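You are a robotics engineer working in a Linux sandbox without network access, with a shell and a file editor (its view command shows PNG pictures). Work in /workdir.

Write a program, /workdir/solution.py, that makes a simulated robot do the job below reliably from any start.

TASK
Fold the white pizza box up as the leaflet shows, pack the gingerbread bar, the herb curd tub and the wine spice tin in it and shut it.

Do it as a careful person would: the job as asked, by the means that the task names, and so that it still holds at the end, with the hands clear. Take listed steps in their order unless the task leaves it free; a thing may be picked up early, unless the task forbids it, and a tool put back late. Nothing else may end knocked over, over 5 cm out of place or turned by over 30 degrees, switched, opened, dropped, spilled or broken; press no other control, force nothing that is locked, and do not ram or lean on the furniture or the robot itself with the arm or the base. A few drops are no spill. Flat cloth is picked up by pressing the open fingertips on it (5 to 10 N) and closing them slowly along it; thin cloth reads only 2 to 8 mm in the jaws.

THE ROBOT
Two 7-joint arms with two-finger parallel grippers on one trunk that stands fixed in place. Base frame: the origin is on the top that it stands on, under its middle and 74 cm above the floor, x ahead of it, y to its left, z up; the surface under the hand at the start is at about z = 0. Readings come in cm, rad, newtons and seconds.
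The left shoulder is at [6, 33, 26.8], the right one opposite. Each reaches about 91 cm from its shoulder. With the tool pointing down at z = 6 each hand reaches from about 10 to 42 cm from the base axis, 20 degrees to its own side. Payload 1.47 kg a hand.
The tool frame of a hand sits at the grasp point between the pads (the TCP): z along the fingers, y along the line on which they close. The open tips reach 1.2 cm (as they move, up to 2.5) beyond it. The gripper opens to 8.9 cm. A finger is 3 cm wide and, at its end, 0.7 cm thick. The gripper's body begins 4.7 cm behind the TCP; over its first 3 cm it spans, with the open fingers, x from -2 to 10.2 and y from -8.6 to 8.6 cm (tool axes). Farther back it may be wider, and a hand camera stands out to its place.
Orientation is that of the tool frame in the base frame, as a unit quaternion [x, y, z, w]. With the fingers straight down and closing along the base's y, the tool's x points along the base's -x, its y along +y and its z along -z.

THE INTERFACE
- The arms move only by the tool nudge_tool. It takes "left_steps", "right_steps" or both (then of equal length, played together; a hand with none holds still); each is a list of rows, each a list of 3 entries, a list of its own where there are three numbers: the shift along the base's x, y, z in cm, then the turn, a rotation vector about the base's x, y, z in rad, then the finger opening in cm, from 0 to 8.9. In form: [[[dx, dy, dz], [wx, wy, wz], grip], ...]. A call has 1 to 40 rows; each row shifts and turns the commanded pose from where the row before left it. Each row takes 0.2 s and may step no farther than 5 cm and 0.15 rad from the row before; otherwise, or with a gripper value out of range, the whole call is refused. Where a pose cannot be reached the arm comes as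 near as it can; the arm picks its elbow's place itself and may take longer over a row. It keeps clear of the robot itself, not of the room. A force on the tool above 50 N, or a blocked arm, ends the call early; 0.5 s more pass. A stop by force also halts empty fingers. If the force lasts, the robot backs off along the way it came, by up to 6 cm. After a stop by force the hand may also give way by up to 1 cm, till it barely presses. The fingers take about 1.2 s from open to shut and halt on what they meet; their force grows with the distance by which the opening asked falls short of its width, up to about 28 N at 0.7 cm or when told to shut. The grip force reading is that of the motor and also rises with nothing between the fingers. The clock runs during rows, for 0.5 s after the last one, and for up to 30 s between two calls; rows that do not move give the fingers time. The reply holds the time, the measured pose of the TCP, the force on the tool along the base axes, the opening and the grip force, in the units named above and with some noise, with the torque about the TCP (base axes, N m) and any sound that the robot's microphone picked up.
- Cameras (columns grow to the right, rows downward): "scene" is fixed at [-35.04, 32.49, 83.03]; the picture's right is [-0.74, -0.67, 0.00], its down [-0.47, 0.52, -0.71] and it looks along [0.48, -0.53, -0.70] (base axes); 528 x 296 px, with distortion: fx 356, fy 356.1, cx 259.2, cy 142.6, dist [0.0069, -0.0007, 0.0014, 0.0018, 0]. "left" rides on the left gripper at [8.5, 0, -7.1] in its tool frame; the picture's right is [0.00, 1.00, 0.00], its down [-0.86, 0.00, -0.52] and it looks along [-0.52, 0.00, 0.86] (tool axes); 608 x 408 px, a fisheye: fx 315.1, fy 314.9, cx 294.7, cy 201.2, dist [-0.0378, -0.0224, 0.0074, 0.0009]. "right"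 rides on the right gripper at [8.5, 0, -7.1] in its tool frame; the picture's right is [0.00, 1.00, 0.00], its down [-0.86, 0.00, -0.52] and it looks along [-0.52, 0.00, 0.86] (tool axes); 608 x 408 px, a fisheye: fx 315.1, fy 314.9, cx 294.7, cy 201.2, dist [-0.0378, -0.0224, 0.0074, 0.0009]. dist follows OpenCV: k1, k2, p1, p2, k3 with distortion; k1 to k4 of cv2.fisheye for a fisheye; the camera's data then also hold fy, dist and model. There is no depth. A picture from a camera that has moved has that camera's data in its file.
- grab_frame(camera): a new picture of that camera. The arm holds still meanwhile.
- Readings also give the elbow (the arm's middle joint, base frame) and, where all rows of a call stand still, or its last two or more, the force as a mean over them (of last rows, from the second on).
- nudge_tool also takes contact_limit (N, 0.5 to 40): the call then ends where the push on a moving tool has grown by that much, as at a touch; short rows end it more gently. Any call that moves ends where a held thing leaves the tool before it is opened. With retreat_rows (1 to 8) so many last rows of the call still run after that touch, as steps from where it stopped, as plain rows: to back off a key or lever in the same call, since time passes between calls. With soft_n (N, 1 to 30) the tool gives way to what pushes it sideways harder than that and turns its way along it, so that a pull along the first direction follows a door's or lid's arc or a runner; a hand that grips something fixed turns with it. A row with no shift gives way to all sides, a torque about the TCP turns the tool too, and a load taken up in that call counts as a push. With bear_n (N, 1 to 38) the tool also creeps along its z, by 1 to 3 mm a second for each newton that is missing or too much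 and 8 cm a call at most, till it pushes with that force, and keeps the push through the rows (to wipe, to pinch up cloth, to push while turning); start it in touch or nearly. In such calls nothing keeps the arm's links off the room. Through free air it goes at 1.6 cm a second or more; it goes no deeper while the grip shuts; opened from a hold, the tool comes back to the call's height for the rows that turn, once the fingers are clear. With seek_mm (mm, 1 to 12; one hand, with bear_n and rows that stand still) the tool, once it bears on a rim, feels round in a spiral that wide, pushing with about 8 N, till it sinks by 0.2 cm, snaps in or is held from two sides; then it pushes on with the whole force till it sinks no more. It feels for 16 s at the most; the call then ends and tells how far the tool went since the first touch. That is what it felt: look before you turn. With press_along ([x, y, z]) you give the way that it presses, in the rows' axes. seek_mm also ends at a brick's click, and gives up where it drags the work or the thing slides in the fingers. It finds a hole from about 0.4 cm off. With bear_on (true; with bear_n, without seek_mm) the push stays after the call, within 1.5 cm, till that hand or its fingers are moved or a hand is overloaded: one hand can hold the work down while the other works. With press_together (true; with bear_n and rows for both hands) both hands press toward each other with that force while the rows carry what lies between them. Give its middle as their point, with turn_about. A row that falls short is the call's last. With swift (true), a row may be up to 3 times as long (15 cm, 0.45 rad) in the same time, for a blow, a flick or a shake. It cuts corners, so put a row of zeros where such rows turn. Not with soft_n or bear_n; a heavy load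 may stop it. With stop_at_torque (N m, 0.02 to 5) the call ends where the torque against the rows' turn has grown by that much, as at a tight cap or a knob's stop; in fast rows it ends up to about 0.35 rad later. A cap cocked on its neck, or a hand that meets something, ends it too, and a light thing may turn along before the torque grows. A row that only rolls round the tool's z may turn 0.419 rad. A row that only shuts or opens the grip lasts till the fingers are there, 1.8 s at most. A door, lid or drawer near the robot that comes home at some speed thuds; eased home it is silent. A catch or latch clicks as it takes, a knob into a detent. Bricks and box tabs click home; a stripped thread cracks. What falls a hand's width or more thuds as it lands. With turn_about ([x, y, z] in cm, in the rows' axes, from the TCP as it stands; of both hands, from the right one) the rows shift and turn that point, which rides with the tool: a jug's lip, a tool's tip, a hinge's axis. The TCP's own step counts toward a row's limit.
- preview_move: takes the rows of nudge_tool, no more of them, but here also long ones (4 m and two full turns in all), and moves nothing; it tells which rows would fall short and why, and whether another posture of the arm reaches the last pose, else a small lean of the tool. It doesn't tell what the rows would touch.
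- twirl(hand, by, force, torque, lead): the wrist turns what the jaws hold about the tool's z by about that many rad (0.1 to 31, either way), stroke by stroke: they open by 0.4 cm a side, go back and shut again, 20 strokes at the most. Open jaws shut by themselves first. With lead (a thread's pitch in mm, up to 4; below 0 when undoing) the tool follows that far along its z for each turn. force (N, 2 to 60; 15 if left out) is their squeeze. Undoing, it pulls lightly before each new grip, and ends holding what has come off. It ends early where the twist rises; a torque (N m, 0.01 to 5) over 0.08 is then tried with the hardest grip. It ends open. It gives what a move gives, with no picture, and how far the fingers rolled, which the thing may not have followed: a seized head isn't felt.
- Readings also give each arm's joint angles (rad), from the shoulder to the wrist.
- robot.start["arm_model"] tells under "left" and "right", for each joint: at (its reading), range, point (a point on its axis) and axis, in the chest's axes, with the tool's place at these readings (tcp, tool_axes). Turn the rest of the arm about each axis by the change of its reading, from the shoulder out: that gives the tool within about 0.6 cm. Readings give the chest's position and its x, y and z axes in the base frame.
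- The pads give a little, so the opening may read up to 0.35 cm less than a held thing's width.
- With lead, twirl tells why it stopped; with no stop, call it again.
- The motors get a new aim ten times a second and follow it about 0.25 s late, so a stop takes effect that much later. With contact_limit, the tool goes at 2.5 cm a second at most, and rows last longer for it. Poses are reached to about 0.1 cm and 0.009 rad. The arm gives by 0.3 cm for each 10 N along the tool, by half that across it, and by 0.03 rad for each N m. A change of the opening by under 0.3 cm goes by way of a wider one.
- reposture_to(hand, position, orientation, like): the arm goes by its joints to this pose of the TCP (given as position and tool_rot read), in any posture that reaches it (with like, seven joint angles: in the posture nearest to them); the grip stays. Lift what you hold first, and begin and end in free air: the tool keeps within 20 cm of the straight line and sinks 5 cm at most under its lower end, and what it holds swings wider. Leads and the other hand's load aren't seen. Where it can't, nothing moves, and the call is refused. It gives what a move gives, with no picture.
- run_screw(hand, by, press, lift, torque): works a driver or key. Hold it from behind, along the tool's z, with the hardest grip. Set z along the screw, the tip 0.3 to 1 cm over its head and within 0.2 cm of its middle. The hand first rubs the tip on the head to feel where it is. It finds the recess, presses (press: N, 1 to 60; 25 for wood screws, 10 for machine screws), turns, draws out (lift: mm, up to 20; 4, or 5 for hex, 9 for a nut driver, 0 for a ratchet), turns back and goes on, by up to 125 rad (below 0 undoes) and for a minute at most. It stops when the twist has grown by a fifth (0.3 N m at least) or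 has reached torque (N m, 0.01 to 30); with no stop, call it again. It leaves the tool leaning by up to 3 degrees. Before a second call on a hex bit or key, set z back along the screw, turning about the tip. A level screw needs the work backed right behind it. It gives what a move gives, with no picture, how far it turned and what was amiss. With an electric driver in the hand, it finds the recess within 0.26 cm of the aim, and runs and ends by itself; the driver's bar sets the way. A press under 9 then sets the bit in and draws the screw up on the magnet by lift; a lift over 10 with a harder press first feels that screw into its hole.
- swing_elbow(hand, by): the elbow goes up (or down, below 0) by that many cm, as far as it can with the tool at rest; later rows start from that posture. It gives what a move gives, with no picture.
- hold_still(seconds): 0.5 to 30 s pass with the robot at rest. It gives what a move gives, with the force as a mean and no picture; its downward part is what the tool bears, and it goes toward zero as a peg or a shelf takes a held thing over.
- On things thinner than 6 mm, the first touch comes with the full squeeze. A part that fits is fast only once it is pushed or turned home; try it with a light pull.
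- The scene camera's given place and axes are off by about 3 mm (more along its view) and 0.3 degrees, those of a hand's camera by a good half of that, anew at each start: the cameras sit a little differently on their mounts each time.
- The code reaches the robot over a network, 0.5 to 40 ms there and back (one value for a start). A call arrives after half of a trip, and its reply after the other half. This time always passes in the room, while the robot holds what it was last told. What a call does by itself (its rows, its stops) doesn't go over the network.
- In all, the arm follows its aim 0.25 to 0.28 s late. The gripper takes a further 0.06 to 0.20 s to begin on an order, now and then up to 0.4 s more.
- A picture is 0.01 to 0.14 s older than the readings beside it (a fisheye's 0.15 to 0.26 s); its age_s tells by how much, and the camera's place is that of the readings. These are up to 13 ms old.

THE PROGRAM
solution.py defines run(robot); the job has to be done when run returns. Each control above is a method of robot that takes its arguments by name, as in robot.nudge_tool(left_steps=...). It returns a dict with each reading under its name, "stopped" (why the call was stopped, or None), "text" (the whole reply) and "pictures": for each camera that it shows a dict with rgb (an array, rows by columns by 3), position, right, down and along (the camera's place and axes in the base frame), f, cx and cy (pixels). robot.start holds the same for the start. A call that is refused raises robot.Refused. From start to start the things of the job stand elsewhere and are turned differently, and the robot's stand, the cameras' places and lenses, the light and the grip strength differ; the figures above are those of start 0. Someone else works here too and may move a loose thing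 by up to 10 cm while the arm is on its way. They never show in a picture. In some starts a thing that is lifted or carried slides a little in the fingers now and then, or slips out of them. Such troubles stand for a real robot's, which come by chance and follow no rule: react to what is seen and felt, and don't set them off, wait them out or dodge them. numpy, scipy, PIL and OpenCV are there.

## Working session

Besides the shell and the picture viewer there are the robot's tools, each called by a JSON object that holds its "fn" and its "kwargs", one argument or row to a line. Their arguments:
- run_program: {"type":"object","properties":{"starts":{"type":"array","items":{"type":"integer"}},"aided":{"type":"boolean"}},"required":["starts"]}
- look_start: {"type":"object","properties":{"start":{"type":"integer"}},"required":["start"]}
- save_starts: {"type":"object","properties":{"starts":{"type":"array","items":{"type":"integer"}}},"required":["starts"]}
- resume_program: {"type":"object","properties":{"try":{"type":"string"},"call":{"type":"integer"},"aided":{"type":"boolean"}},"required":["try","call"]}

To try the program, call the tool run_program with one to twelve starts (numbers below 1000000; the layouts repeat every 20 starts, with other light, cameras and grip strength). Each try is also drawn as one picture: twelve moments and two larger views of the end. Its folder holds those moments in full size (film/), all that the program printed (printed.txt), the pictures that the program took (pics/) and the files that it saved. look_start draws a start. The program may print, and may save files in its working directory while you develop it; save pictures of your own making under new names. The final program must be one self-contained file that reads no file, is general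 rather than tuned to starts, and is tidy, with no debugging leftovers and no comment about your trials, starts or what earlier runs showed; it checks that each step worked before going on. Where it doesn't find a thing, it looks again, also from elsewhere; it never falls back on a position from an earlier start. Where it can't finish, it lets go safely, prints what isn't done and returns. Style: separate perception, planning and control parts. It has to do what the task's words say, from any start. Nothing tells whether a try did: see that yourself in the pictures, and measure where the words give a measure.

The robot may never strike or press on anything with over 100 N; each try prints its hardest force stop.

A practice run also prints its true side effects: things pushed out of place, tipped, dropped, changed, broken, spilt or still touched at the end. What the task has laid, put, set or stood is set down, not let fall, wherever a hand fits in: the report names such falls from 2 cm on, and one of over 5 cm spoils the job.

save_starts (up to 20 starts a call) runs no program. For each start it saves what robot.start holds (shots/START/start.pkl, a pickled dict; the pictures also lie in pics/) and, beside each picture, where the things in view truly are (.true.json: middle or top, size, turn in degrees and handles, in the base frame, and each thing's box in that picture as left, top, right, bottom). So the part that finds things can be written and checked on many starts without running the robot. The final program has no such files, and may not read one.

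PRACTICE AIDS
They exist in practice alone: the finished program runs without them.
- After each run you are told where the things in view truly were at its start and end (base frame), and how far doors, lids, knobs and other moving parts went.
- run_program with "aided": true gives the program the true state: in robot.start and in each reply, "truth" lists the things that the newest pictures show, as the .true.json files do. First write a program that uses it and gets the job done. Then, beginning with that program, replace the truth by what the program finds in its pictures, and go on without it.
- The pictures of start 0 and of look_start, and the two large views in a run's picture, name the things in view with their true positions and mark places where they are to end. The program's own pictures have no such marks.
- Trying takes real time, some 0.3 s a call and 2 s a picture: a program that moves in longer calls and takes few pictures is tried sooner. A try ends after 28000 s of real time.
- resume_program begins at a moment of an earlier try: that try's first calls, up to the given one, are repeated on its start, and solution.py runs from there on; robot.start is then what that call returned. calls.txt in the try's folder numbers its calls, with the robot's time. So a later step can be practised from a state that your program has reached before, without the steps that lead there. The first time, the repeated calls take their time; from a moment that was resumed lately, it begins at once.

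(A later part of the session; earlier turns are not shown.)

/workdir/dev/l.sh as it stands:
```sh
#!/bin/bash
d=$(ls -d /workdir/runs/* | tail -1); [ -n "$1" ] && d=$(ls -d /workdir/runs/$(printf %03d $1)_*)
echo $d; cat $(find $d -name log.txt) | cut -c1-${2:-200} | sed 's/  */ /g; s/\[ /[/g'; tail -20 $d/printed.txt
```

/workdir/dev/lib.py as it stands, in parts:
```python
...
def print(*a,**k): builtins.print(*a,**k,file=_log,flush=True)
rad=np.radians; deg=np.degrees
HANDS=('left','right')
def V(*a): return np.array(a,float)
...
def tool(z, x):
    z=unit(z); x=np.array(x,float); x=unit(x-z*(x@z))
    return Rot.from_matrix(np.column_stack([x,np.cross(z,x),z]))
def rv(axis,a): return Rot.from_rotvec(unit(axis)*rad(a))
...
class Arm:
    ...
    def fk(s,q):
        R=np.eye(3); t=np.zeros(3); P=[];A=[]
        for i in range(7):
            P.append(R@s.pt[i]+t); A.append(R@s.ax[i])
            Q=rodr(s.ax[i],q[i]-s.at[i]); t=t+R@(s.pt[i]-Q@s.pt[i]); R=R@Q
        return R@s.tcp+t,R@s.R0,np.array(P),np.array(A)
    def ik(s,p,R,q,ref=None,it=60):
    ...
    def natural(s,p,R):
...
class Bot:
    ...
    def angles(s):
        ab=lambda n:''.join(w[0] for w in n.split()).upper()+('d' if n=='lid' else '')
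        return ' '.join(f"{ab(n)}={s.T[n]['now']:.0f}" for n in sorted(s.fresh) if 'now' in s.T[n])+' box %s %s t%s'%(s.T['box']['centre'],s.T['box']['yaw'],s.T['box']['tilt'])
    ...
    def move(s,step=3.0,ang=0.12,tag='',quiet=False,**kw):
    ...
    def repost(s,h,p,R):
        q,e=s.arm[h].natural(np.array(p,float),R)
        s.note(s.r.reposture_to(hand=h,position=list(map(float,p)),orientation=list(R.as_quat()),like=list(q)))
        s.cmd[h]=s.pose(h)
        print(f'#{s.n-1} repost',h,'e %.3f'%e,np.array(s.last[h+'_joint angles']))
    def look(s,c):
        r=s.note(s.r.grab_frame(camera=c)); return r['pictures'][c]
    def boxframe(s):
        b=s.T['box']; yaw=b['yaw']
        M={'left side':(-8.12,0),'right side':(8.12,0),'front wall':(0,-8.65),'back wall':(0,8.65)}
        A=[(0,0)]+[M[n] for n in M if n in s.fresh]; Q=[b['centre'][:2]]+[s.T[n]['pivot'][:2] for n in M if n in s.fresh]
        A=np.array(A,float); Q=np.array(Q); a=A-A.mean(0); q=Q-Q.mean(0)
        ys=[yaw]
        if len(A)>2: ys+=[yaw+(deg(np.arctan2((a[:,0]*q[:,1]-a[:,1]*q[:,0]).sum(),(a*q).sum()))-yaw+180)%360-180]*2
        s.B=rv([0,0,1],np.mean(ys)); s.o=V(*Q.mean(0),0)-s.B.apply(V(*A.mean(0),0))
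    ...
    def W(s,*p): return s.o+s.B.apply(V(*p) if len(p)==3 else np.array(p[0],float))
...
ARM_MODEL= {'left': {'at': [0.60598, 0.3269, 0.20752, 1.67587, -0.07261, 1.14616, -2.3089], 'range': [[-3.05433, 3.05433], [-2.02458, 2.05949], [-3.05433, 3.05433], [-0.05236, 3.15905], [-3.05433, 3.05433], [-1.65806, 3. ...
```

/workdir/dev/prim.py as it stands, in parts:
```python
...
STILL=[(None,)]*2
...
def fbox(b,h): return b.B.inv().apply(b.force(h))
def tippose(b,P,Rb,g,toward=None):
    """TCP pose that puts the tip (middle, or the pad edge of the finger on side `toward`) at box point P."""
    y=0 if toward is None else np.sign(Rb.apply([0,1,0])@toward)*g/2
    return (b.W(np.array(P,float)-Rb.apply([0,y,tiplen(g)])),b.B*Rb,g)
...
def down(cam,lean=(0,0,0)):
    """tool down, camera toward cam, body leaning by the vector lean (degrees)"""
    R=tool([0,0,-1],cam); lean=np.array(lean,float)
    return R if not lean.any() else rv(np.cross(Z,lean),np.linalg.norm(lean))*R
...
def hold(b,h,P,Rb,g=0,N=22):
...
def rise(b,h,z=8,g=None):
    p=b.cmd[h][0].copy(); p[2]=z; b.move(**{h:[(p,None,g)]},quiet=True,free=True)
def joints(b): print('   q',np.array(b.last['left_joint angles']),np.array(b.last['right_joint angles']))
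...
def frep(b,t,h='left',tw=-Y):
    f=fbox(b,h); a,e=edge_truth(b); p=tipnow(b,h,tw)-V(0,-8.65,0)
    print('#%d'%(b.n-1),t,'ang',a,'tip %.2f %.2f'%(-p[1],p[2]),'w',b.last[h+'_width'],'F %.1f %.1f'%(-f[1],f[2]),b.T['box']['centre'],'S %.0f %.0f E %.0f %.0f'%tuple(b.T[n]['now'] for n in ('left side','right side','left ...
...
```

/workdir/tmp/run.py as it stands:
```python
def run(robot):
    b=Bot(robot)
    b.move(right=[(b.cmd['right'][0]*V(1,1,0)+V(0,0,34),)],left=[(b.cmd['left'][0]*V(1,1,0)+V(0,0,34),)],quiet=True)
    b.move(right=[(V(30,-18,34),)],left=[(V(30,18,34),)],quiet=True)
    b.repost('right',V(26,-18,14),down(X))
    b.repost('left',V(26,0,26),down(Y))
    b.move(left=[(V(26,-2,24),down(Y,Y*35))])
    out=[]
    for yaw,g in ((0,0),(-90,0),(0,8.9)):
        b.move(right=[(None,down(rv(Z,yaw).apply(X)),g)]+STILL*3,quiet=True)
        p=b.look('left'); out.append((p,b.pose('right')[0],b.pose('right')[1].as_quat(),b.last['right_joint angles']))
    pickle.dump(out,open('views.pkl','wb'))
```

```bash
cd /workdir
cat runs/*/all.txt | grep -v "^left_\|^right_\|^time_s\|^#\|^chest\|joints allow\|^taken" | sed 's/[0-9.-]\+/N/g' | sort | uniq -c | sort -rn | cut -c1-260 | head -30; cat shots/1/pics/000_scene.true.json | head -c 3000
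```

```text
    394 stops so far: N, the hardest at N N
      7 stopped in row N (right hand): the held thing left the tool; the commanded pose is now the measured one
      5 stopped in row N (left hand): the force on the tool changed by as much as was asked; the commanded pose now lies on the row's line, as far along as the tool got
      4 stopped in row N (right hand): the force on the tool changed by as much as was asked; the commanded pose now lies on the row's line, as far along as the tool got
      3 stopped in row N (right hand): the force on the tool passed its limit at N N (the readings are from after the stop); the commanded pose is now the measured one
      3 stopped in row N (left hand): the held thing left the tool; the commanded pose is now the measured one
      2 stopped in row N (left hand): the force on the tool passed its limit at N N (the readings are from after the stop); the commanded pose is now the measured one
      2 left hand out of reach, approached as far as the arm can: row N (row N: the arm would meet the other arm; short by N cm and N rad)
      1 right hand out of reach, approached as far as the arm can: row N (row N: the arm would meet the other arm; short by N cm and N rad)
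      1 left hand out of reach, approached as far as the arm can: row N (row N: the arm would meet the robot's body; short by N cm and N rad)
{"time_s": 0.0, "things": [{"name": "white pizza box", "centre": [16.6, -8.4, 0.2], "size": [16.3, 17.3, 0.3], "yaw": -174.0, "tilt": 0, "foot_top_z": [0.0, 0.3], "box": [232, 149, 300, 211]}, {"name": "gingerbread bar", "centre": [33.4, -47.8, 1.0], "size": [10.0, 4.5, 2.0], "yaw": 51.0, "tilt": 0, "foot_top_z": [0.0, 2.0], "box": [350, 97, 383, 121]}, {"name": "white pizza box inside", "top": [16.7, -8.6, 0.3], "size": [13.6, 13.6], "yaw": -174.0}, {"name": "herb curd tub", "centre": [19.0, 18.1, 1.3], "size": [5.5, 5.5, 2.5], "yaw": 158.0, "tilt": 0, "foot_top_z": [0.0, 2.5], "box": [172, 180, 190, 198]}, {"name": "wine spice tin", "centre": [33.4, 19.9, 1.1], "size": [5.3, 5.3, 2.2], "yaw": -19.0, "tilt": 0, "foot_top_z": [0.0, 2.2], "box": [162, 140, 180, 158]}, {"name": "leaflet", "centre": [49.8, -11.4, 13.3], "size": [42.0, 19.3, 26.5], "yaw": -93.0, "tilt": 0, "foot_top_z": [0.0, 26.5], "box": [183, 20, 319, 122]}, {"name": "white pizza box left front ear", "centre": [26.0, 3.9, 0.2], "handles": [[24.8, 6.1, 0.2]], "moves": "turns", "axis": [0.99, 0.1, 0.0], "pivot": [26.3, 1.0, 0.2], "now": -0.0, "shut_open": [90.0, 0.0], "box": [213, 153, 233, 169]}, {"name": "white pizza box left lid wing", "centre": [28.4, -29.2, 0.2], "handles": [[29.9, -30.2, 0.2]], "moves": "turns", "axis": [0.1, -0.99, 0.0], "pivot": [26.6, -29.1, 0.2], "now": 0.0, "shut_open": [90.0, 0.0], "box": [298, 123, 340, 145]}, {"name": "white pizza box left back ear", "centre": [28.3, -18.2, 0.2], "handles": [[27.5, -20.4, 0.2]], "moves": "turns", "axis": [-0.99, -0.1, 0.0], "pivot": [28.1, -15.5, 0.2], "now": 0.0, "shut_open": [90.0, 0.0], "box": [277, 134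, 297, 148]}, {"name": "white pizza box left side", "centre": [27.1, -7.3, 0.2], "moves": "turns", "axis": [0.1, -0.99, 0.0], "pivot": [24.7, -7.5, 0.2], "now": 0.0, "shut_open": [90.0, 0.0], "box": [229, 137, 282, 164]}, {"name": "white pizza box lid", "centre": [18.9, -29.9, 0.2], "moves": "turns", "axis": [-0.99, -0.1, 0.0], "pivot": [18.0, -21.8, 0.2], "now": 0.0, "shut_open": [90.0, 0.0], "box": [297, 132, 356, 190]}, {"name": "white pizza box back wall", "centre": [17.8, -19.4, 0.2], "moves": "turns", "axis": [-0.99, -0.1, 0.0], "pivot": [17.5, -17.0, 0.2], "now": -0.0, "shut_open": [90.0, 0.0], "box": [283, 145, 315, 196]}, {"name": "white pizza box lid flap", "centre": [19.9, -39.9, 0.2], "handles": [[20.1, -41.2, 0.2]], "moves": "turns", "axis": [-0.99, -0.1, 0.0], "pivot": [19.7, -38.0, 0.2], "now": 0.0, "shut_open": [90.0, 0.0], "box": [342, 133, 364, 164]}, {"name": "white pizza box front wall", "centre": [15.5, 2.6, 0.2], "moves": "turns", "axis": [0.99, 0.1, 0.0], "pivot": [15.7, 0.2, 0.2], "now": -0.0, "shut_open": [90.0, 0.0], "box": [218, 165, 247, 219]}, {"name": "white pizza box wall top", "centre": [15.2, 5.4, 0.2], "moves": "turns", "axis": [0.99, 0.1, 0.0], "pivot": [15.2, 5.0, 0.2], "now": -0.0, "shut_open": [90.0, 0.0], "box": [216, 170, 232, 218]}, {"name": "white pizza box inner wall", "centr
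```

```bash
cd /workdir; ls -la pics tmp dev | head -70; ls runs/00[1-9]*/ | head -60
```

```text
dev:
total 68
drwxr-xr-x 2 agent agent  4096 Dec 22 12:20 .
drwxr-xr-x 8 agent agent  4096 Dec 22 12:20 ..
-rw-r--r-- 1 agent agent  1229 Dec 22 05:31 base0.py
-rwxr-xr-x 1 agent agent   222 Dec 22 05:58 l.sh
-rw-r--r-- 1 agent agent  2102 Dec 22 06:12 layouts.py
-rw-r--r-- 1 agent agent  9071 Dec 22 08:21 lib.py
-rwxr-xr-x 1 agent agent    99 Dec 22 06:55 m.sh
-rw-r--r-- 1 agent agent  1257 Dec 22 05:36 mont.py
-rw-r--r-- 1 agent agent 19411 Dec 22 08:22 prim.py
-rw-r--r-- 1 agent agent   532 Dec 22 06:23 rd.py
-rw-r--r-- 1 agent agent   963 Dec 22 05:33 viz.py

pics:
total 8
drwxr-xr-x 2 agent agent 4096 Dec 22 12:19 .
drwxr-xr-x 8 agent agent 4096 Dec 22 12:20 ..

tmp:
total 6348
drwxr-xr-x 2 agent agent    4096 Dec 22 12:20 .
drwxr-xr-x 8 agent agent    4096 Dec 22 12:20 ..
-rw-r--r-- 1 agent agent  628902 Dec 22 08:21 a.png
-rw-r--r-- 1 agent agent 1323893 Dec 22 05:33 b.png
-rw-r--r-- 1 agent agent     821 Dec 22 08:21 hv.py
-rw-r--r-- 1 agent agent 2247101 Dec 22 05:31 ov0.png
-rw-r--r-- 1 agent agent 2272297 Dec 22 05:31 ov1.png
-rw-r--r-- 1 agent agent     809 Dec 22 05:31 overview.py
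-rw-r--r-- 1 agent agent     641 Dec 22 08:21 run.py
runs/002_start6/:
calls.txt
film.png
printed.txt
solution.py

runs/003_start6/:
calls.txt
film.png
printed.txt
solution.py

runs/004_start6/:
calls.txt
film.png
printed.txt
solution.py

runs/005_start6/:
calls.txt
film.png
log.txt
printed.txt
solution.py

runs/006_start6/:
film.png
log.txt
printed.txt
solution.py

runs/007_start6/:
calls.txt
film.png
log.txt
printed.txt
solution.py

runs/008_start6/:
calls.txt
film.png
log.txt
printed.txt
solution.py

runs/009_start6/:
calls.txt
film.png
log.txt
printed.txt
solution.py
```

```bash
cd /workdir; cat dev/lib.py dev/prim.py - > solution.py <<'E'
def run(robot):
    b=Bot(robot); b.look('left'); b.boxframe(); b.grip['right']=0; b.grip['left']=0
    print(b.angles())
    R=down(-Y)
    b.move(left=[tippose(b,(-1,-8.2,8),R,0),tippose(b,(-1,-8.2,5.7),R,0)],quiet=True)
    for z in (5.3,5.1,4.9,4.7,4.5,4.3):
        b.move(left=[tippose(b,(-1,-8.2,z),R,0)]+STILL,step=.15,quiet=True); frep(b,z)
        if np.linalg.norm(fbox(b,'left'))>26 or 'click' in b.last['text']: break
    rise(b,'left',14); frep(b,'rest')
    rise(b,'right',16); b.look('left'); print(b.angles())
    b.move(right=[(V(26,-30,20),)],left=[(V(22,10,22),)],quiet=True)
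    b.repost('left',V(26,-8,26),tool([.9,0,-.0]+V(0,0,-.5),[.3,0,1]))
    b.look('left'); b.look('scene')
E
```

```text
(no output)
```

{"fn": "resume_program", "kwargs": {
  "try": "039_start1",
  "call": 145,
  "aided": true
}}

```text
start 1: the program ran to its end; ended at 286 s after 11 calls; force stops 0; side effects: none; picture: runs/040_start1/film.png
truly, at the start (base frame, cm): white pizza box middle [16.6, -8.4, 0.2], turned -174.0 degrees; gingerbread bar middle [33.4, -47.8, 1.0], turned 51.0 degrees; white pizza box inside top [16.7, -8.6, 0.3], turned -174.0 degrees; herb curd tub middle [19.0, 18.1, 1.3], turned 158.0 degrees; wine spice tin middle [33.4, 19.9, 1.1], turned -19.0 degrees; leaflet middle [49.8, -11.4, 13.3], turned -93.0 degrees; white pizza box left front ear middle [26.0, 3.9, 0.2], turned to -0.0 degrees (shut 90.0, open 0.0); white pizza box left lid wing middle [28.4, -29.2, 0.2], turned to 0.0 degrees (shut 90.0, open 0.0); white pizza box left back ear middle [28.3, -18.2, 0.2], turned to 0.0 degrees (shut 90.0, open 0.0); white pizza box left side middle [27.1, -7.3, 0.2], turned to 0.0 degrees (shut 90.0, open 0.0); white pizza box lid middle [18.9, -29.9, 0.2], turned to 0.0 degrees (shut 90.0, open 0.0); white pizza box back wall middle [17.8, -19.4, 0.2], turned to -0.0 degrees (shut 90.0, open 0.0); white pizza box lid flap middle [19.9, -39.9, 0.2], turned to 0.0 degrees (shut 90.0, open 0.0); white pizza box front wall middle [15.5, 2.6, 0.2], turned to -0.0 degrees (shut 90.0, open 0.0); white pizza box wall top middle [15.2, 5.4, 0.2], turned to -0.0 degrees (shut 90.0, open 0.0); white pizza box inner wall middle [14.9, 8.0, 0.2], turned to 0.0 degrees (shut 90.0, open 0.0)
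truly, at the end (base frame, cm): white pizza box middle [20.9, -7.4, 0.2], turned -178.0 degrees; gingerbread bar middle [33.4, -47.8, 1.0], turned 51.0 degrees; white pizza box inside top [20.9, -7.6, 0.3], turned -178.0 degrees; herb curd tub middle [19.0, 18.1, 1.3], turned 158.0 degrees; wine spice tin middle [33.4, 19.9, 1.1], turned -19.0 degrees; white pizza box lid middle [21.6, -29.0, 0.2], turned to -0.1 degrees (shut 90.0, open 0.0); white pizza box left lid wing middle [31.2, -29.0, 0.2], turned to 0.2 degrees (shut 90.0, open 0.0); white pizza box lid flap middle [22.0, -39.1, 0.2], turned to 0.0 degrees (shut 90.0, open 0.0); white pizza box left back ear middle [26.7, -15.9, 2.6], turned to 82.2 degrees (shut 90.0, open 0.0); white pizza box back wall middle [21.3, -18.5, 0.2], turned to 0.1 degrees (shut 90.0, open 0.0); white pizza box right lid wing middle [12.1, -29.7, 0.2], turned to 0.0 degrees (shut 90.0, open 0.0); white pizza box wall top middle [20.7, 0.9, 5.0], turned to 81.2 degrees (shut 90.0, open 0.0); white pizza box left side middle [29.1, -7.1, 2.6], turned to 89.7 degrees (shut 90.0, open 0.0); white pizza box right back ear middle [15.8, -16.2, 2.5], turned to 83.0 degrees (shut 90.0, open 0.0); white pizza box inner wall middle [20.7, 0.6, 2.7], turned to 97.8 degrees (shut 90.0, open 0.0); white pizza box front wall middle [20.7, 1.3, 2.6], turned to 89.5 degrees (shut 90.0, open 0.0)
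truly, parts that move: white pizza box left front ear turns from 90 (shut) to 0 (open) degrees: -0 at the start, -78.9 to 156.1 on the way, 89.6 at the end; white pizza box left lid wing turns from 90 (shut) to 0 (open) degrees: 0 at the start, 0 to 0.2 on the way, 0.2 at the end; white pizza box left back ear turns from 90 (shut) to 0 (open) degrees: 0 at the start, -78.9 to 159.7 on the way, 82.2 at the end; white pizza box left side turns from 90 (shut) to 0 (open) degrees: 0 at the start, 0 to 161.2 on the way, 89.7 at the end; white pizza box lid turns from 90 (shut) to 0 (open) degrees: 0 at the start, -0.4 to 0.1 on the way, -0.1 at the end; white pizza box back wall turns from 90 (shut) to 0 (open) degrees: -0 at the start, -0.2 to 0.4 on the way, 0.1 at the end; white pizza box lid flap turns from 90 (shut) to 0 (open) degrees: 0 at the start, 0 to 0 on the way, 0 at the end; white pizza box front wall turns from 90 (shut) to 0 (open) degrees: -0 at the start, -0.2 to 90.6 on the way, 89.5 at the end
```

```bash
cd /workdir; dev/l.sh; ls runs/040_start1/pics; python3 - <<'E'
import cv2,glob
f=sorted(glob.glob('/workdir/runs/040_start1/pics/*left.png'))[-1]
im=cv2.imread(f); cv2.imwrite('/workdir/tmp/a.png',cv2.resize(im,None,fx=2.2,fy=2.2,interpolation=cv2.INTER_CUBIC))
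E
```

```text
/workdir/runs/040_start1
BW=0 FW=90 IW=101 LBE=82 LFE=90 LS=90 Ld=-0 RBE=83 RFE=90 RS=90 WT=78 box [21.1, -7.1, 0.2] -178.0 t0
#3 5.3 ang [89.5 78.1 100.9] tip -0.51 5.23 w 0.02 F -0.8 0.2 [21.1, -7.2, 0.2] S 90 90 E 90 90 
#4 l [-1. -8.11 7.62] e0.12 F [1.2 1.9 1.7] w 0.02 | o [0. -4. 18.] ['heard: click, click']
#4 5.1 ang [89.5 81.2 97.8] tip -0.55 5.18 w 0.02 F -1.9 1.7 [21.1, -7.2, 0.2] S 90 90 E 90 90 ['heard: click, click']
#5 rest ang [89.5 81.2 97.8] tip -0.46 11.44 w 0.02 F -0.9 -0.1 [21.1, -7.2, 0.2] S 90 90 E 90 90 
BW=0 FW=90 IW=98 LBE=82 LFE=90 LS=90 Ld=-0 RBE=83 RFE=90 RS=90 WT=81 box [20.9, -7.4, 0.2] -178.0 t0
#9 repost left e 0.000 [1.48 -0.08 0.08 2.31 -1.16 1.26 2.16]
179_left.json
179_left.png
185_left.json
185_left.png
188_left.json
188_left.png
189_scene.json
189_scene.png
```

View /workdir/tmp/a.png

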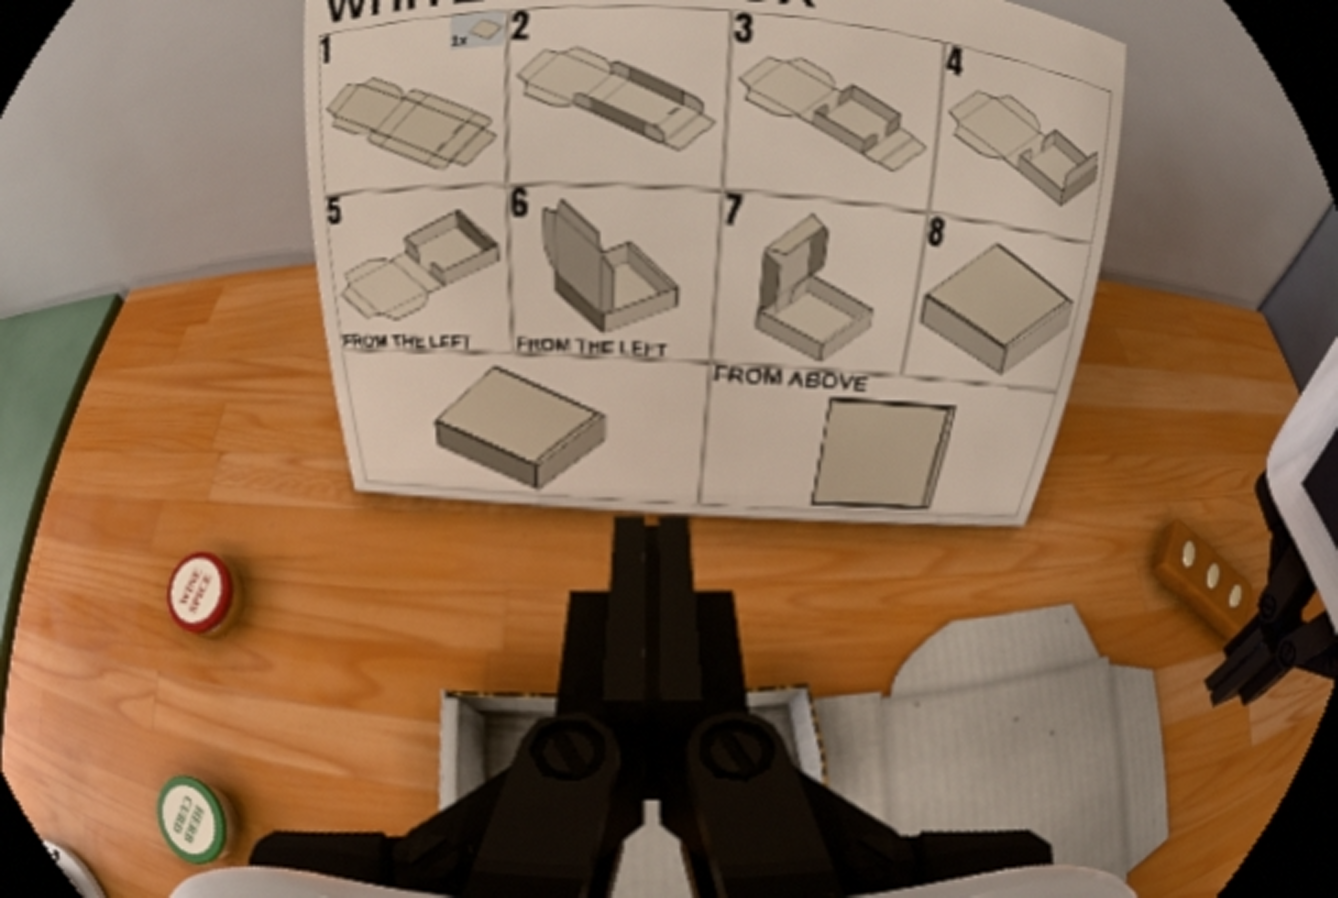

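```bash
cd /workdir
cat >> dev/prim.py <<'E'
def dirv(a): return V(0,np.cos(rad(a)),np.sin(rad(a)))
def chain(t1,t2):
    H2=V(0,8.65,.15)+4.85*dirv(t1); return H2,H2+16.25*dirv(t1+t2)
def tilt(beta,p,R):
    Q=rv(X,beta) if beta else Rot.identity(); E=V(0,-8.8,0)
    return E+Q.apply(p-E),Q*R
def flap_grip(t1,t2,t3,x0=-2,skew=25,cam=-1,r=1.2,beta=0):
    d=dirv(t1+t2+t3); back=np.cos(rad(skew))*d-np.sin(rad(skew))*X
    return tilt(beta,chain(t1,t2)[1]+(r+1.5*abs(np.sin(rad(skew)))*.5)*d+x0*X+2.44*back,tool(-back,cam*X))
def wall_grip(x0=4.5,skew=10,beta=0,up=0):
    back=np.cos(rad(skew))*Z-np.sin(rad(skew))*X
    return tilt(beta,V(x0,-8.3,1.6+up)+2.44*back,tool(-back,-X))
def wing_grip(t1,t2,sg,phi,cone=12,cam=1,r=2.6,s=12.4,up=0):
    a=dirv(t1+t2); n=dirv(t1+t2+90); u=np.cos(rad(phi))*sg*X+np.sin(rad(phi))*n
    back=np.cos(rad(cone))*a+np.sin(rad(cone))*u
    return chain(t1,t2)[0]+sg*7.75*X+s*a+r*u+(2.44+up)*back,tool(-back,cam*u)
def Wp(b,pr,g=None): return (b.W(pr[0]),b.B*pr[1],g)
def lerp(a,c,n): return [np.array(a,float)+(np.array(c,float)-np.array(a,float))*k/n for k in range(1,n+1)]
def lrep(b,t):
    g=lambda n:('%.0f'%b.T[n]['now'] if n in b.fresh else '?')
    print('#%d'%(b.n-1),t,'BW',g('back wall'),'Ld',g('lid'),'Fl',g('lid flap'),'W',g('left lid wing'),g('right lid wing'),'WT',g('wall top'),'box',b.T['box']['centre'],b.T['box']['yaw'],b.T['box']['tilt'],'FL',fbox(b,'left').round(1),'FR',fbox(b,'right').round(1),'w',b.last['left_width'],b.last['right_width'])
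E
cat > tmp/t.py <<'E'
import os; os.chdir('/workdir/tmp')
exec(open('../dev/lib.py').read()); exec(open('../dev/prim.py').read())
import builtins; print=builtins.print
A={h:Arm(ARM_MODEL[h],V(0,0,26.8)) for h in HANDS}
for a in A.values(): a.s7=np.sign(a.fk(V(0,0,0,1,0,1,0))[3][6][2])
B=rv(Z,180)
def run(h,o,poses,tag):
    q=None; print(tag)
    for p,R in poses:
        p=V(*o,0)+B.apply(p); R=B*R
        if q is None: q,e=A[h].natural(p,R)
        else:
            for k in range(1,11): q,e=A[h].ik(p0+(p-p0)*k/10,Rot.from_rotvec((R*R0.inv()).as_rotvec()*k/10)*R0,q)
        p0,R0=p,R
        print('  ',q,'%.3f'%e,'tcp',p.round(0),'wr',A[h].fk(q)[2][5].round(0),'el',A[h].fk(q)[2][3].round(0))
o=(21,2)
run('left',o,[wall_grip(),wall_grip(beta=10),wall_grip(beta=20)],'wall near')
run('left',o,[wall_grip(-4.5),wall_grip(-4.5,beta=10),wall_grip(-4.5,beta=20)],'wall far')
for cam in(-1,1):
    run('right',o,[flap_grip(-5,-4,34,beta=20,cam=cam)]+[flap_grip(*t,cam=cam) for t in ((25,10,15),(50,20,5),(85,20,-15),(50,55,-15),(47,24,0))],'flap cam %d'%cam)
    for sg in(-1,1): run('right',o,[wing_grip(47,24,sg,f,cam=cam) for f in (15,60,112)],'wing %d cam %d'%(sg,cam))
    run('right',o,[flap_grip(*t,cam=cam) for t in ((47,24,5),(40,15,55),(35,5,108))],'flap2 cam %d'%cam)
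E
python3 tmp/t.py
```

```text
wall near
   [ 1.07 -0.25 -0.02  2.93  0.27  0.56  0.8 ] 0.000 tcp [17. 10.  4.] wr [16. 16. 29.] el [ 5. 35. 56.]
   [ 1.14 -0.36 -0.15  3.06  0.46  0.43  0.56] 0.000 tcp [17. 11.  4.] wr [15. 19. 28.] el [ 4. 38. 56.]
   [ 1.21 -0.44 -0.27  3.13  0.79  0.33  0.19] 0.026 tcp [17. 12.  4.] wr [14. 21. 28.] el [ 5. 41. 55.]
wall far
   [ 0.8  -0.07 -0.    2.74  0.22  0.61  0.61] 0.000 tcp [26. 10.  4.] wr [24. 15. 29.] el [ 8. 31. 56.]
   [ 0.82 -0.13 -0.08  2.83  0.5   0.51  0.28] 0.000 tcp [26. 11.  4.] wr [23. 17. 29.] el [ 7. 32. 57.]
   [ 0.86 -0.16 -0.19  2.88  0.84  0.48 -0.12] 0.000 tcp [26. 12.  4.] wr [23. 20. 28.] el [ 7. 33. 57.]
flap cam -1
   [-0.36 -0.24 -0.01  2.71  0.46  1.45 -0.8 ] 0.000 tcp [ 24. -29.  13.] wr [ 30. -42.  34.] el [  4. -32.  57.]
   [-0.32 -0.36  0.06  2.74  0.49  1.46 -0.67] 0.000 tcp [ 24. -27.  14.] wr [ 29. -39.  36.] el [  1. -31.  56.]
   [-0.14 -0.61  0.43  2.54  0.55  1.6   0.01] 0.000 tcp [ 24. -16.  23.] wr [ 28. -23.  47.] el [ -6. -29.  54.]
   [-0.14 -0.29  0.87  2.17  0.48  1.54  0.56] 0.000 tcp [24. -3. 24.] wr [29. -7. 49.] el [  2. -28.  56.]
   [-0.14 -0.35  0.82  2.25  0.49  1.54  0.48] 0.000 tcp [24. -6. 23.] wr [28. -9. 49.] el [ -0. -28.  56.]
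   [-0.15 -0.62  0.39  2.57  0.58  1.6  -0.06] 0.000 tcp [ 24. -16.  23.] wr [ 28. -24.  47.] el [ -7. -29.  53.]
wing -1 cam -1
   [ 0.39 -0.4   0.04  2.59  0.4   1.07  3.02] 0.027 tcp [ 32. -14.  18.] wr [ 29. -22.  42.] el [ -0. -35.  56.]
   [ 0.53 -0.47  0.07  2.62  0.25  1.01  2.53] 0.000 tcp [ 30. -12.  19.] wr [ 26. -19.  43.] el [ -2. -37.  55.]
   [ 0.71 -0.69  0.03  2.8   0.09  0.88  1.89] 0.000 tcp [ 28. -12.  19.] wr [ 20. -20.  42.] el [ -5. -42.  53.]
wing 1 cam -1
   [ 1.56 -1.57  0.03  3.13 -0.17  1.28  1.89] 0.050 tcp [ 10. -14.  18.] wr [  6. -28.  40.] el [  5. -62.  32.]
   [ 1.31 -1.19  0.07  3.01 -0.01  1.15  2.4 ] 0.000 tcp [ 12. -12.  19.] wr [  7. -23.  42.] el [ -1. -57.  43.]
   [ 1.02 -1.01  0.04  2.93  0.18  1.15  2.92] 0.000 tcp [ 14. -12.  19.] wr [ 12. -22.  42.] el [ -6. -52.  47.]
flap2 cam -1
   [ 0.42 -0.55 -0.02  2.56  0.37  1.47  0.25] 0.000 tcp [ 24. -16.  23.] wr [ 28. -24.  47.] el [ -4. -37.  55.]
   [ 0.41 -0.31  0.23  2.42  0.06  1.58  0.68] 0.000 tcp [ 24. -18.  20.] wr [ 29. -14.  45.] el [  2. -34.  56.]
   [ 0.49  0.21  0.38  2.23 -0.23  1.79  1.23] 0.000 tcp [ 24. -20.  15.] wr [32. -4. 34.] el [ 15. -26.  54.]
flap cam 1
   [-0.36 -0.24 -0.01  2.71  0.46  1.45  2.34] 0.000 tcp [ 24. -29.  13.] wr [ 30. -42.  34.] el [  4. -32.  57.]
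   [-0.32 -0.36  0.06  2.74  0.49  1.46  2.47] 0.000 tcp [ 24. -27.  14.] wr [ 29. -39.  36.] el [  1. -31.  56.]
   [-0.41 -0.7   0.63  2.52  0.64  1.7   3.02] 0.000 tcp [ 24. -16.  23.] wr [ 28. -22.  48.] el [ -7. -24.  52.]
   [-1.05 -1.37  1.05  2.04  1.08  2.35  3.02] 0.000 tcp [24. -3. 24.] wr [28. -2. 50.] el [-4. -6. 35.]
   [-1.04 -1.39  1.05  2.13  1.03  2.33  2.94] 0.000 tcp [24. -6. 23.] wr [28. -4. 49.] el [-4. -6. 35.]
   [-1.09 -1.24  0.93  2.47  0.89  2.21  2.52] 0.000 tcp [ 24. -16.  23.] wr [ 29. -20.  48.] el [-3. -7. 39.]
wing -1 cam 1
   [ 0.45 -0.4  -0.03  2.6   0.37  1.06 -0.07] 0.000 tcp [ 32. -14.  18.] wr [ 29. -22.  42.] el [  0. -36.  56.]
   [ 0.59 -0.47  0.    2.62  0.22  1.   -0.59] 0.000 tcp [ 30. -12.  19.] wr [ 26. -19.  43.] el [ -1. -38.  55.]
   [ 0.77 -0.69 -0.03  2.8   0.04  0.88 -1.22] 0.000 tcp [ 28. -12.  19.] wr [ 20. -20.  42.] el [ -4. -43.  53.]
wing 1 cam 1
   [ 1.56 -1.57  0.03  3.13 -0.17  1.28 -1.26] 0.050 tcp [ 10. -14.  18.] wr [  6. -28.  40.] el [  6. -62.  32.]
   [ 1.31 -1.19  0.07  3.01 -0.01  1.15 -0.74] 0.000 tcp [ 12. -12.  19.] wr [  7. -23.  42.] el [ -1. -57.  43.]
   [ 1.02 -1.01  0.04  2.93  0.18  1.15 -0.23] 0.000 tcp [ 14. -12.  19.] wr [ 12. -22.  42.] el [ -6. -52.  47.]
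flap2 cam 1
   [ 0.42 -0.55 -0.02  2.56  0.37  1.47 -2.9 ] 0.000 tcp [ 24. -16.  23.] wr [ 28. -24.  47.] el [ -4. -37.  55.]
   [ 0.41 -0.31  0.23  2.42  0.06  1.58 -2.46] 0.000 tcp [ 24. -18.  20.] wr [ 29. -14.  45.] el [  2. -34.  56.]
   [ 0.49  0.21  0.38  2.23 -0.23  1.79 -1.91] 0.000 tcp [ 24. -20.  15.] wr [32. -4. 34.] el [ 15. -26.  54.]
```

```bash
cd /workdir; tail -12 runs/040_start1/calls.txt; cat dev/lib.py dev/prim.py - > solution.py <<'E'
def run(robot):
    b=Bot(robot); b.look('left'); b.boxframe(); b.grip['right']=0; b.grip['left']=0
    R=down(-Y)
    b.move(left=[tippose(b,(-1,-8.2,5.7),R,0),tippose(b,(-1,-8.2,4.8),R,0)]+STILL,step=.5,quiet=True); frep(b,'press')
    rise(b,'left',14); rise(b,'right',16); frep(b,'rest')
    b.move(right=[(V(32,-28,22),)],left=[(V(24,6,20),)],quiet=True)
    b.repost('left',*Wp(b,wall_grip(-4.5,up=9))[:2]); b.look('left'); b.boxframe(); b.look('scene')
    b.move(left=[Wp(b,wall_grip(-4.5,up=6),3.5)]*6+[Wp(b,wall_grip(-4.5),3.5)],quiet=True)
    b.move(left=[Wp(b,wall_grip(-4.5),0)],quiet=True); lrep(b,'pinched'); print(b.angles())
    b.o=V(24,5,0); b.B=rv(Z,180)
    b.move(left=[Wp(b,wall_grip(-4.5))],step=1,quiet=True); lrep(b,'slid')
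    b.move(left=[Wp(b,wall_grip(-4.5,beta=a)) for a in (5,10,15,20)]+STILL,quiet=True); b.look('scene'); lrep(b,'tilted')
    p,R=flap_grip(-5,-4,34,beta=20)
    b.repost('right',*Wp(b,(p-R.apply(Z)*7,R))[:2])
    b.move(right=[(None,None,7)],quiet=True); b.look('right')
    b.move(right=[Wp(b,(p,R),7)],step=1.5,quiet=True); lrep(b,'around')
    b.move(right=[(None,None,0)],quiet=True); lrep(b,'caught'); b.look('right')
    P=lerp((20,-5,-4,34),(0,25,10,15),8)
    b.move(left=[Wp(b,wall_grip(-4.5,beta=q[0])) for q in P],right=[Wp(b,flap_grip(*q[1:],beta=q[0])) for q in P],quiet=True); lrep(b,'down')
    b.move(left=[(None,None,3.5)],quiet=True)
    b.move(left=[Wp(b,wall_grip(-4.5,up=6),3.5),Wp(b,wall_grip(-4.5,up=6),0)],quiet=True)
    hold(b,'left',(2,-1),down(-X,-Y*8),0,22)
    t=(25,10,15)
    for u in ((50,20,5),(70,22,-8),(85,20,-15),(65,40,-15),(50,55,-15),(47,24,-8)):
        b.move(right=[Wp(b,flap_grip(*q)) for q in lerp(t,u,6)]+STILL,quiet=True); lrep(b,u); t=u
    b.look('scene')
    b.move(right=[(None,None,5)],quiet=True); p,R=flap_grip(*t)
    b.move(right=[Wp(b,(p-R.apply(Z)*8,R))],quiet=True); b.look('right'); lrep(b,'rest'); joints(b)
E
```

```text
145 274.9 s nudge_tool
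146 274.9 s grab_frame
147 276.0 s nudge_tool
148 277.6 s nudge_tool
149 278.9 s nudge_tool
150 280.0 s nudge_tool
151 281.5 s nudge_tool
152 281.5 s grab_frame
153 283.3 s nudge_tool
154 285.6 s reposture_to
155 285.6 s grab_frame
156 285.6 s grab_frame
```

{"fn": "resume_program", "kwargs": {
  "try": "040_start1",
  "call": 149,
  "aided": true
}}

```text
start 1: the program crashed; ended at 281 s after 2 calls; force stops 0; side effects: pbox is still touched; pbox roll is still touched; pbox left side is still touched; picture: runs/041_start1/film.png
truly, at the start (base frame, cm): white pizza box middle [16.6, -8.4, 0.2], turned -174.0 degrees; gingerbread bar middle [33.4, -47.8, 1.0], turned 51.0 degrees; white pizza box inside top [16.7, -8.6, 0.3], turned -174.0 degrees; herb curd tub middle [19.0, 18.1, 1.3], turned 158.0 degrees; wine spice tin middle [33.4, 19.9, 1.1], turned -19.0 degrees; leaflet middle [49.8, -11.4, 13.3], turned -93.0 degrees; white pizza box left front ear middle [26.0, 3.9, 0.2], turned to -0.0 degrees (shut 90.0, open 0.0); white pizza box left lid wing middle [28.4, -29.2, 0.2], turned to 0.0 degrees (shut 90.0, open 0.0); white pizza box left back ear middle [28.3, -18.2, 0.2], turned to 0.0 degrees (shut 90.0, open 0.0); white pizza box left side middle [27.1, -7.3, 0.2], turned to 0.0 degrees (shut 90.0, open 0.0); white pizza box lid middle [18.9, -29.9, 0.2], turned to 0.0 degrees (shut 90.0, open 0.0); white pizza box back wall middle [17.8, -19.4, 0.2], turned to -0.0 degrees (shut 90.0, open 0.0); white pizza box lid flap middle [19.9, -39.9, 0.2], turned to 0.0 degrees (shut 90.0, open 0.0); white pizza box front wall middle [15.5, 2.6, 0.2], turned to -0.0 degrees (shut 90.0, open 0.0); white pizza box wall top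 middle [15.2, 5.4, 0.2], turned to -0.0 degrees (shut 90.0, open 0.0); white pizza box inner wall middle [14.9, 8.0, 0.2], turned to 0.0 degrees (shut 90.0, open 0.0)
truly, at the end (base frame, cm): white pizza box middle [21.1, -7.2, 0.1], turned -178.0 degrees; gingerbread bar middle [33.4, -47.8, 1.0], turned 51.0 degrees; white pizza box inside top [21.1, -7.4, 0.3], turned -178.0 degrees; herb curd tub middle [19.0, 18.1, 1.3], turned 158.0 degrees; wine spice tin middle [33.4, 19.9, 1.1], turned -19.0 degrees; white pizza box left back ear middle [26.9, -15.7, 2.6], turned to 82.2 degrees (shut 90.0, open 0.0); white pizza box wall top middle [20.8, 1.1, 5.0], turned to 82.1 degrees (shut 90.0, open 0.0); white pizza box inner wall middle [20.8, 0.7, 2.7], turned to 96.9 degrees (shut 90.0, open 0.0); white pizza box front wall middle [20.8, 1.4, 2.6], turned to 90.5 degrees (shut 90.0, open 0.0); white pizza box back wall middle [21.5, -18.3, 0.2], turned to 0.2 degrees (shut 90.0, open 0.0); white pizza box left side middle [29.3, -6.9, 2.6], turned to 89.7 degrees (shut 90.0, open 0.0); white pizza box right back ear middle [15.9, -16.0, 2.5], turned to 83.0 degrees (shut 90.0, open 0.0); white pizza box right side middle [13.0, -7.5, 2.6], turned to 90.1 degrees (shut 90.0, open 0.0); white pizza box lid middle [21.8, -28.8, 0.2], turned to -0.2 degrees (shut 90.0, open 0.0); white pizza box left lid wing middle [31.4, -28.8, 0.2], turned to 0.2 degrees (shut 90.0, open 0.0); white pizza box right lid wing middle [12.3, -29.4, 0.2], turned to 0.0 degrees (shut 90.0, open 0.0)
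truly, parts that move: white pizza box left front ear turns from 90 (shut) to 0 (open) degrees: -0 at the start, -0 to -0 on the way, -0 at the end; white pizza box left lid wing turns from 90 (shut) to 0 (open) degrees: 0 at the start, 0 to 0.2 on the way, 0.2 at the end; white pizza box left back ear turns from 90 (shut) to 0 (open) degrees: 0 at the start, 0 to 82.3 on the way, 82.2 at the end; white pizza box left side turns from 90 (shut) to 0 (open) degrees: 0 at the start, 0 to 89.7 on the way, 89.7 at the end; white pizza box lid turns from 90 (shut) to 0 (open) degrees: 0 at the start, -0.2 to 0 on the way, -0.2 at the end; white pizza box back wall turns from 90 (shut) to 0 (open) degrees: -0 at the start, -0 to 0.2 on the way, 0.2 at the end; white pizza box lid flap turns from 90 (shut) to 0 (open) degrees: 0 at the start, 0 to 0 on the way, 0 at the end; white pizza box front wall turns from 90 (shut) to 0 (open) degrees: -0 at the start, -0 to 90.5 on the way, 90.5 at the end
Traceback (most recent call last):
  File "solution.py", line 467, in run
    b.move(left=[tippose(b,(-1,-8.2,5.7),R,0),tippose(b,(-1,-8.2,4.8),R,0)]+STILL,step=.5,quiet=True); frep(b,'press')
                                                                                                       ~~~~^^^^^^^^^^^
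  File "solution.py", line 309, in frep
    print('#%d'%(b.n-1),t,'ang',a,'tip %.2f %.2f'%(-p[1],p[2]),'w',b.last[h+'_width'],'F %.1f %.1f'%(-f[1],f[2]),b.T['box']['centre'],'S %.0f %.0f E %.0f %.0f'%tuple(b.T[n]['now'] for n in ('left side','right side','left front ear','right front ear')),b.last['stopped'] or '',[e[:100] for e in b.extra() if 'as much as was asked' not in e and 'stops so far' not in e] or '')
                                                                                                                                                                ~~~~~^^^^^^^^^^^^^^^^^^^^^^^^^^^^^^^^^^^^^^^^^^^^^^^^^^^^^^^^^^^^^^^^^^^^^^^^^^^^^^^^^^^^^^
  File "solution.py", line 309, in <genexpr>
    print('#%d'%(b.n-1),t,'ang',a,'tip %.2f %.2f'%(-p[1],p[2]),'w',b.last[h+'_width'],'F %.1f %.1f'%(-f[1],f[2]),b.T['box']['centre'],'S %.0f %.0f E %.0f %.0f'%tuple(b.T[n]['now'] for n in ('left side','right side','left front ear','right front ear')),b.last['stopped'] or '',[e[:100] for e in b.extra() if 'as much as was asked' not in e and 'stops so far' not in e] or '')
                                                                                                                                                                      ~~~^^^
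KeyError: 'left front ear'
```

```bash
cd /workdir; dev/l.sh; ls runs/041_start1/pics | grep png
```

```text
/workdir/runs/041_start1
Traceback (most recent call last):
  File "solution.py", line 467, in run
    b.move(left=[tippose(b,(-1,-8.2,5.7),R,0),tippose(b,(-1,-8.2,4.8),R,0)]+STILL,step=.5,quiet=True); frep(b,'press')
                                                                                                       ~~~~^^^^^^^^^^^
  File "solution.py", line 309, in frep
    print('#%d'%(b.n-1),t,'ang',a,'tip %.2f %.2f'%(-p[1],p[2]),'w',b.last[h+'_width'],'F %.1f %.1f'%(-f[1],f[2]),b.T['box']['centre'],'S %.0f %.0f E %.0f %.0f'%tuple(b.T[n]['now'] for n in ('left side','right side','left front ear','right front ear')),b.last['stopped'] or '',[e[:100] for e in b.extra() if 'as much as was asked' not in e and 'stops so far' not in e] or '')
                                                                                                                                                                ~~~~~^^^^^^^^^^^^^^^^^^^^^^^^^^^^^^^^^^^^^^^^^^^^^^^^^^^^^^^^^^^^^^^^^^^^^^^^^^^^^^^^^^^^^^
  File "solution.py", line 309, in <genexpr>
    print('#%d'%(b.n-1),t,'ang',a,'tip %.2f %.2f'%(-p[1],p[2]),'w',b.last[h+'_width'],'F %.1f %.1f'%(-f[1],f[2]),b.T['box']['centre'],'S %.0f %.0f E %.0f %.0f'%tuple(b.T[n]['now'] for n in ('left side','right side','left front ear','right front ear')),b.last['stopped'] or '',[e[:100] for e in b.extra() if 'as much as was asked' not in e and 'stops so far' not in e] or '')
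                                                                                                                                                                      ~~~^^^
KeyError: 'left front ear'
183_left.png
```

```bash
cd /workdir; sed -n '/^def run/,$p' solution.py | sed "s/frep(b,'press')/lrep(b,'press')/; s/frep(b,'rest')/lrep(b,'rest')/" > tmp/run.py; cat dev/lib.py dev/prim.py tmp/run.py > solution.py
```

```text
(no output)
```

{"fn": "resume_program", "kwargs": {
  "try": "040_start1",
  "call": 149,
  "aided": true
}}

```text
start 1: the program ran to its end; ended at 335 s after 37 calls; force stops 0; side effects: pbox is still touched; picture: runs/042_start1/film.png
truly, at the start (base frame, cm): white pizza box middle [16.6, -8.4, 0.2], turned -174.0 degrees; gingerbread bar middle [33.4, -47.8, 1.0], turned 51.0 degrees; white pizza box inside top [16.7, -8.6, 0.3], turned -174.0 degrees; herb curd tub middle [19.0, 18.1, 1.3], turned 158.0 degrees; wine spice tin middle [33.4, 19.9, 1.1], turned -19.0 degrees; leaflet middle [49.8, -11.4, 13.3], turned -93.0 degrees; white pizza box left front ear middle [26.0, 3.9, 0.2], turned to -0.0 degrees (shut 90.0, open 0.0); white pizza box left lid wing middle [28.4, -29.2, 0.2], turned to 0.0 degrees (shut 90.0, open 0.0); white pizza box left back ear middle [28.3, -18.2, 0.2], turned to 0.0 degrees (shut 90.0, open 0.0); white pizza box left side middle [27.1, -7.3, 0.2], turned to 0.0 degrees (shut 90.0, open 0.0); white pizza box lid middle [18.9, -29.9, 0.2], turned to 0.0 degrees (shut 90.0, open 0.0); white pizza box back wall middle [17.8, -19.4, 0.2], turned to -0.0 degrees (shut 90.0, open 0.0); white pizza box lid flap middle [19.9, -39.9, 0.2], turned to 0.0 degrees (shut 90.0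, open 0.0); white pizza box front wall middle [15.5, 2.6, 0.2], turned to -0.0 degrees (shut 90.0, open 0.0); white pizza box wall top middle [15.2, 5.4, 0.2], turned to -0.0 degrees (shut 90.0, open 0.0); white pizza box inner wall middle [14.9, 8.0, 0.2], turned to 0.0 degrees (shut 90.0, open 0.0)
truly, at the end (base frame, cm): white pizza box middle [24.0, 5.4, 0.1], turned 179.0 degrees; gingerbread bar middle [33.4, -47.8, 1.0], turned 51.0 degrees; white pizza box inside top [24.0, 5.3, 0.3], turned 179.0 degrees; herb curd tub middle [19.0, 18.1, 1.3], turned 158.0 degrees; wine spice tin middle [33.4, 19.9, 1.1], turned -19.0 degrees; white pizza box right side middle [15.9, 5.5, 2.6], turned to 89.5 degrees (shut 90.0, open 0.0); white pizza box inner wall middle [24.1, 13.4, 2.7], turned to 96.5 degrees (shut 90.0, open 0.0); white pizza box front wall middle [24.1, 14.1, 2.6], turned to 89.4 degrees (shut 90.0, open 0.0); white pizza box wall top middle [24.1, 13.8, 5.0], turned to 82.6 degrees (shut 90.0, open 0.0); white pizza box right back ear middle [18.5, -3.1, 2.6], turned to 85.2 degrees (shut 90.0, open 0.0); white pizza box left side middle [32.2, 5.3, 2.6], turned to 89.1 degrees (shut 90.0, open 0.0); white pizza box back wall middle [23.9, -5.1, 1.6], turned to 37.7 degrees (shut 90.0, open 0.0); white pizza box left back ear middle [29.4, -3.2, 2.6], turned to 84.6 degrees (shut 90.0, open 0.0); white pizza box lid flap middle [23.8, -19.0, 16.8], turned to -0.7 degrees (shut 90.0, open 0.0); white pizza box lid middle [23.8, -12.4, 9.2], turned to 11.3 degrees (shut 90.0, open 0.0); white pizza box left lid wing middle [33.4, -12.7, 9.5], turned to 0.2 degrees (shut 90.0, open 0.0)
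truly, parts that move: white pizza box left front ear turns from 90 (shut) to 0 (open) degrees: -0 at the start, -0 to -0 on the way, -0 at the end; white pizza box left lid wing turns from 90 (shut) to 0 (open) degrees: 0 at the start, 0 to 0.2 on the way, 0.2 at the end; white pizza box left back ear turns from 90 (shut) to 0 (open) degrees: 0 at the start, 0 to 90.1 on the way, 84.6 at the end; white pizza box left side turns from 90 (shut) to 0 (open) degrees: 0 at the start, 0 to 89.7 on the way, 89.1 at the end; white pizza box lid turns from 90 (shut) to 0 (open) degrees: 0 at the start, -1.5 to 33.5 on the way, 11.3 at the end; white pizza box back wall turns from 90 (shut) to 0 (open) degrees: -0 at the start, -2.7 to 90.5 on the way, 37.7 at the end; white pizza box lid flap turns from 90 (shut) to 0 (open) degrees: 0 at the start, -10.9 to 31.6 on the way, -0.7 at the end; white pizza box front wall turns from 90 (shut) to 0 (open) degrees: -0 at the start, -0 to 90.5 on the way, 89.4 at the end
```

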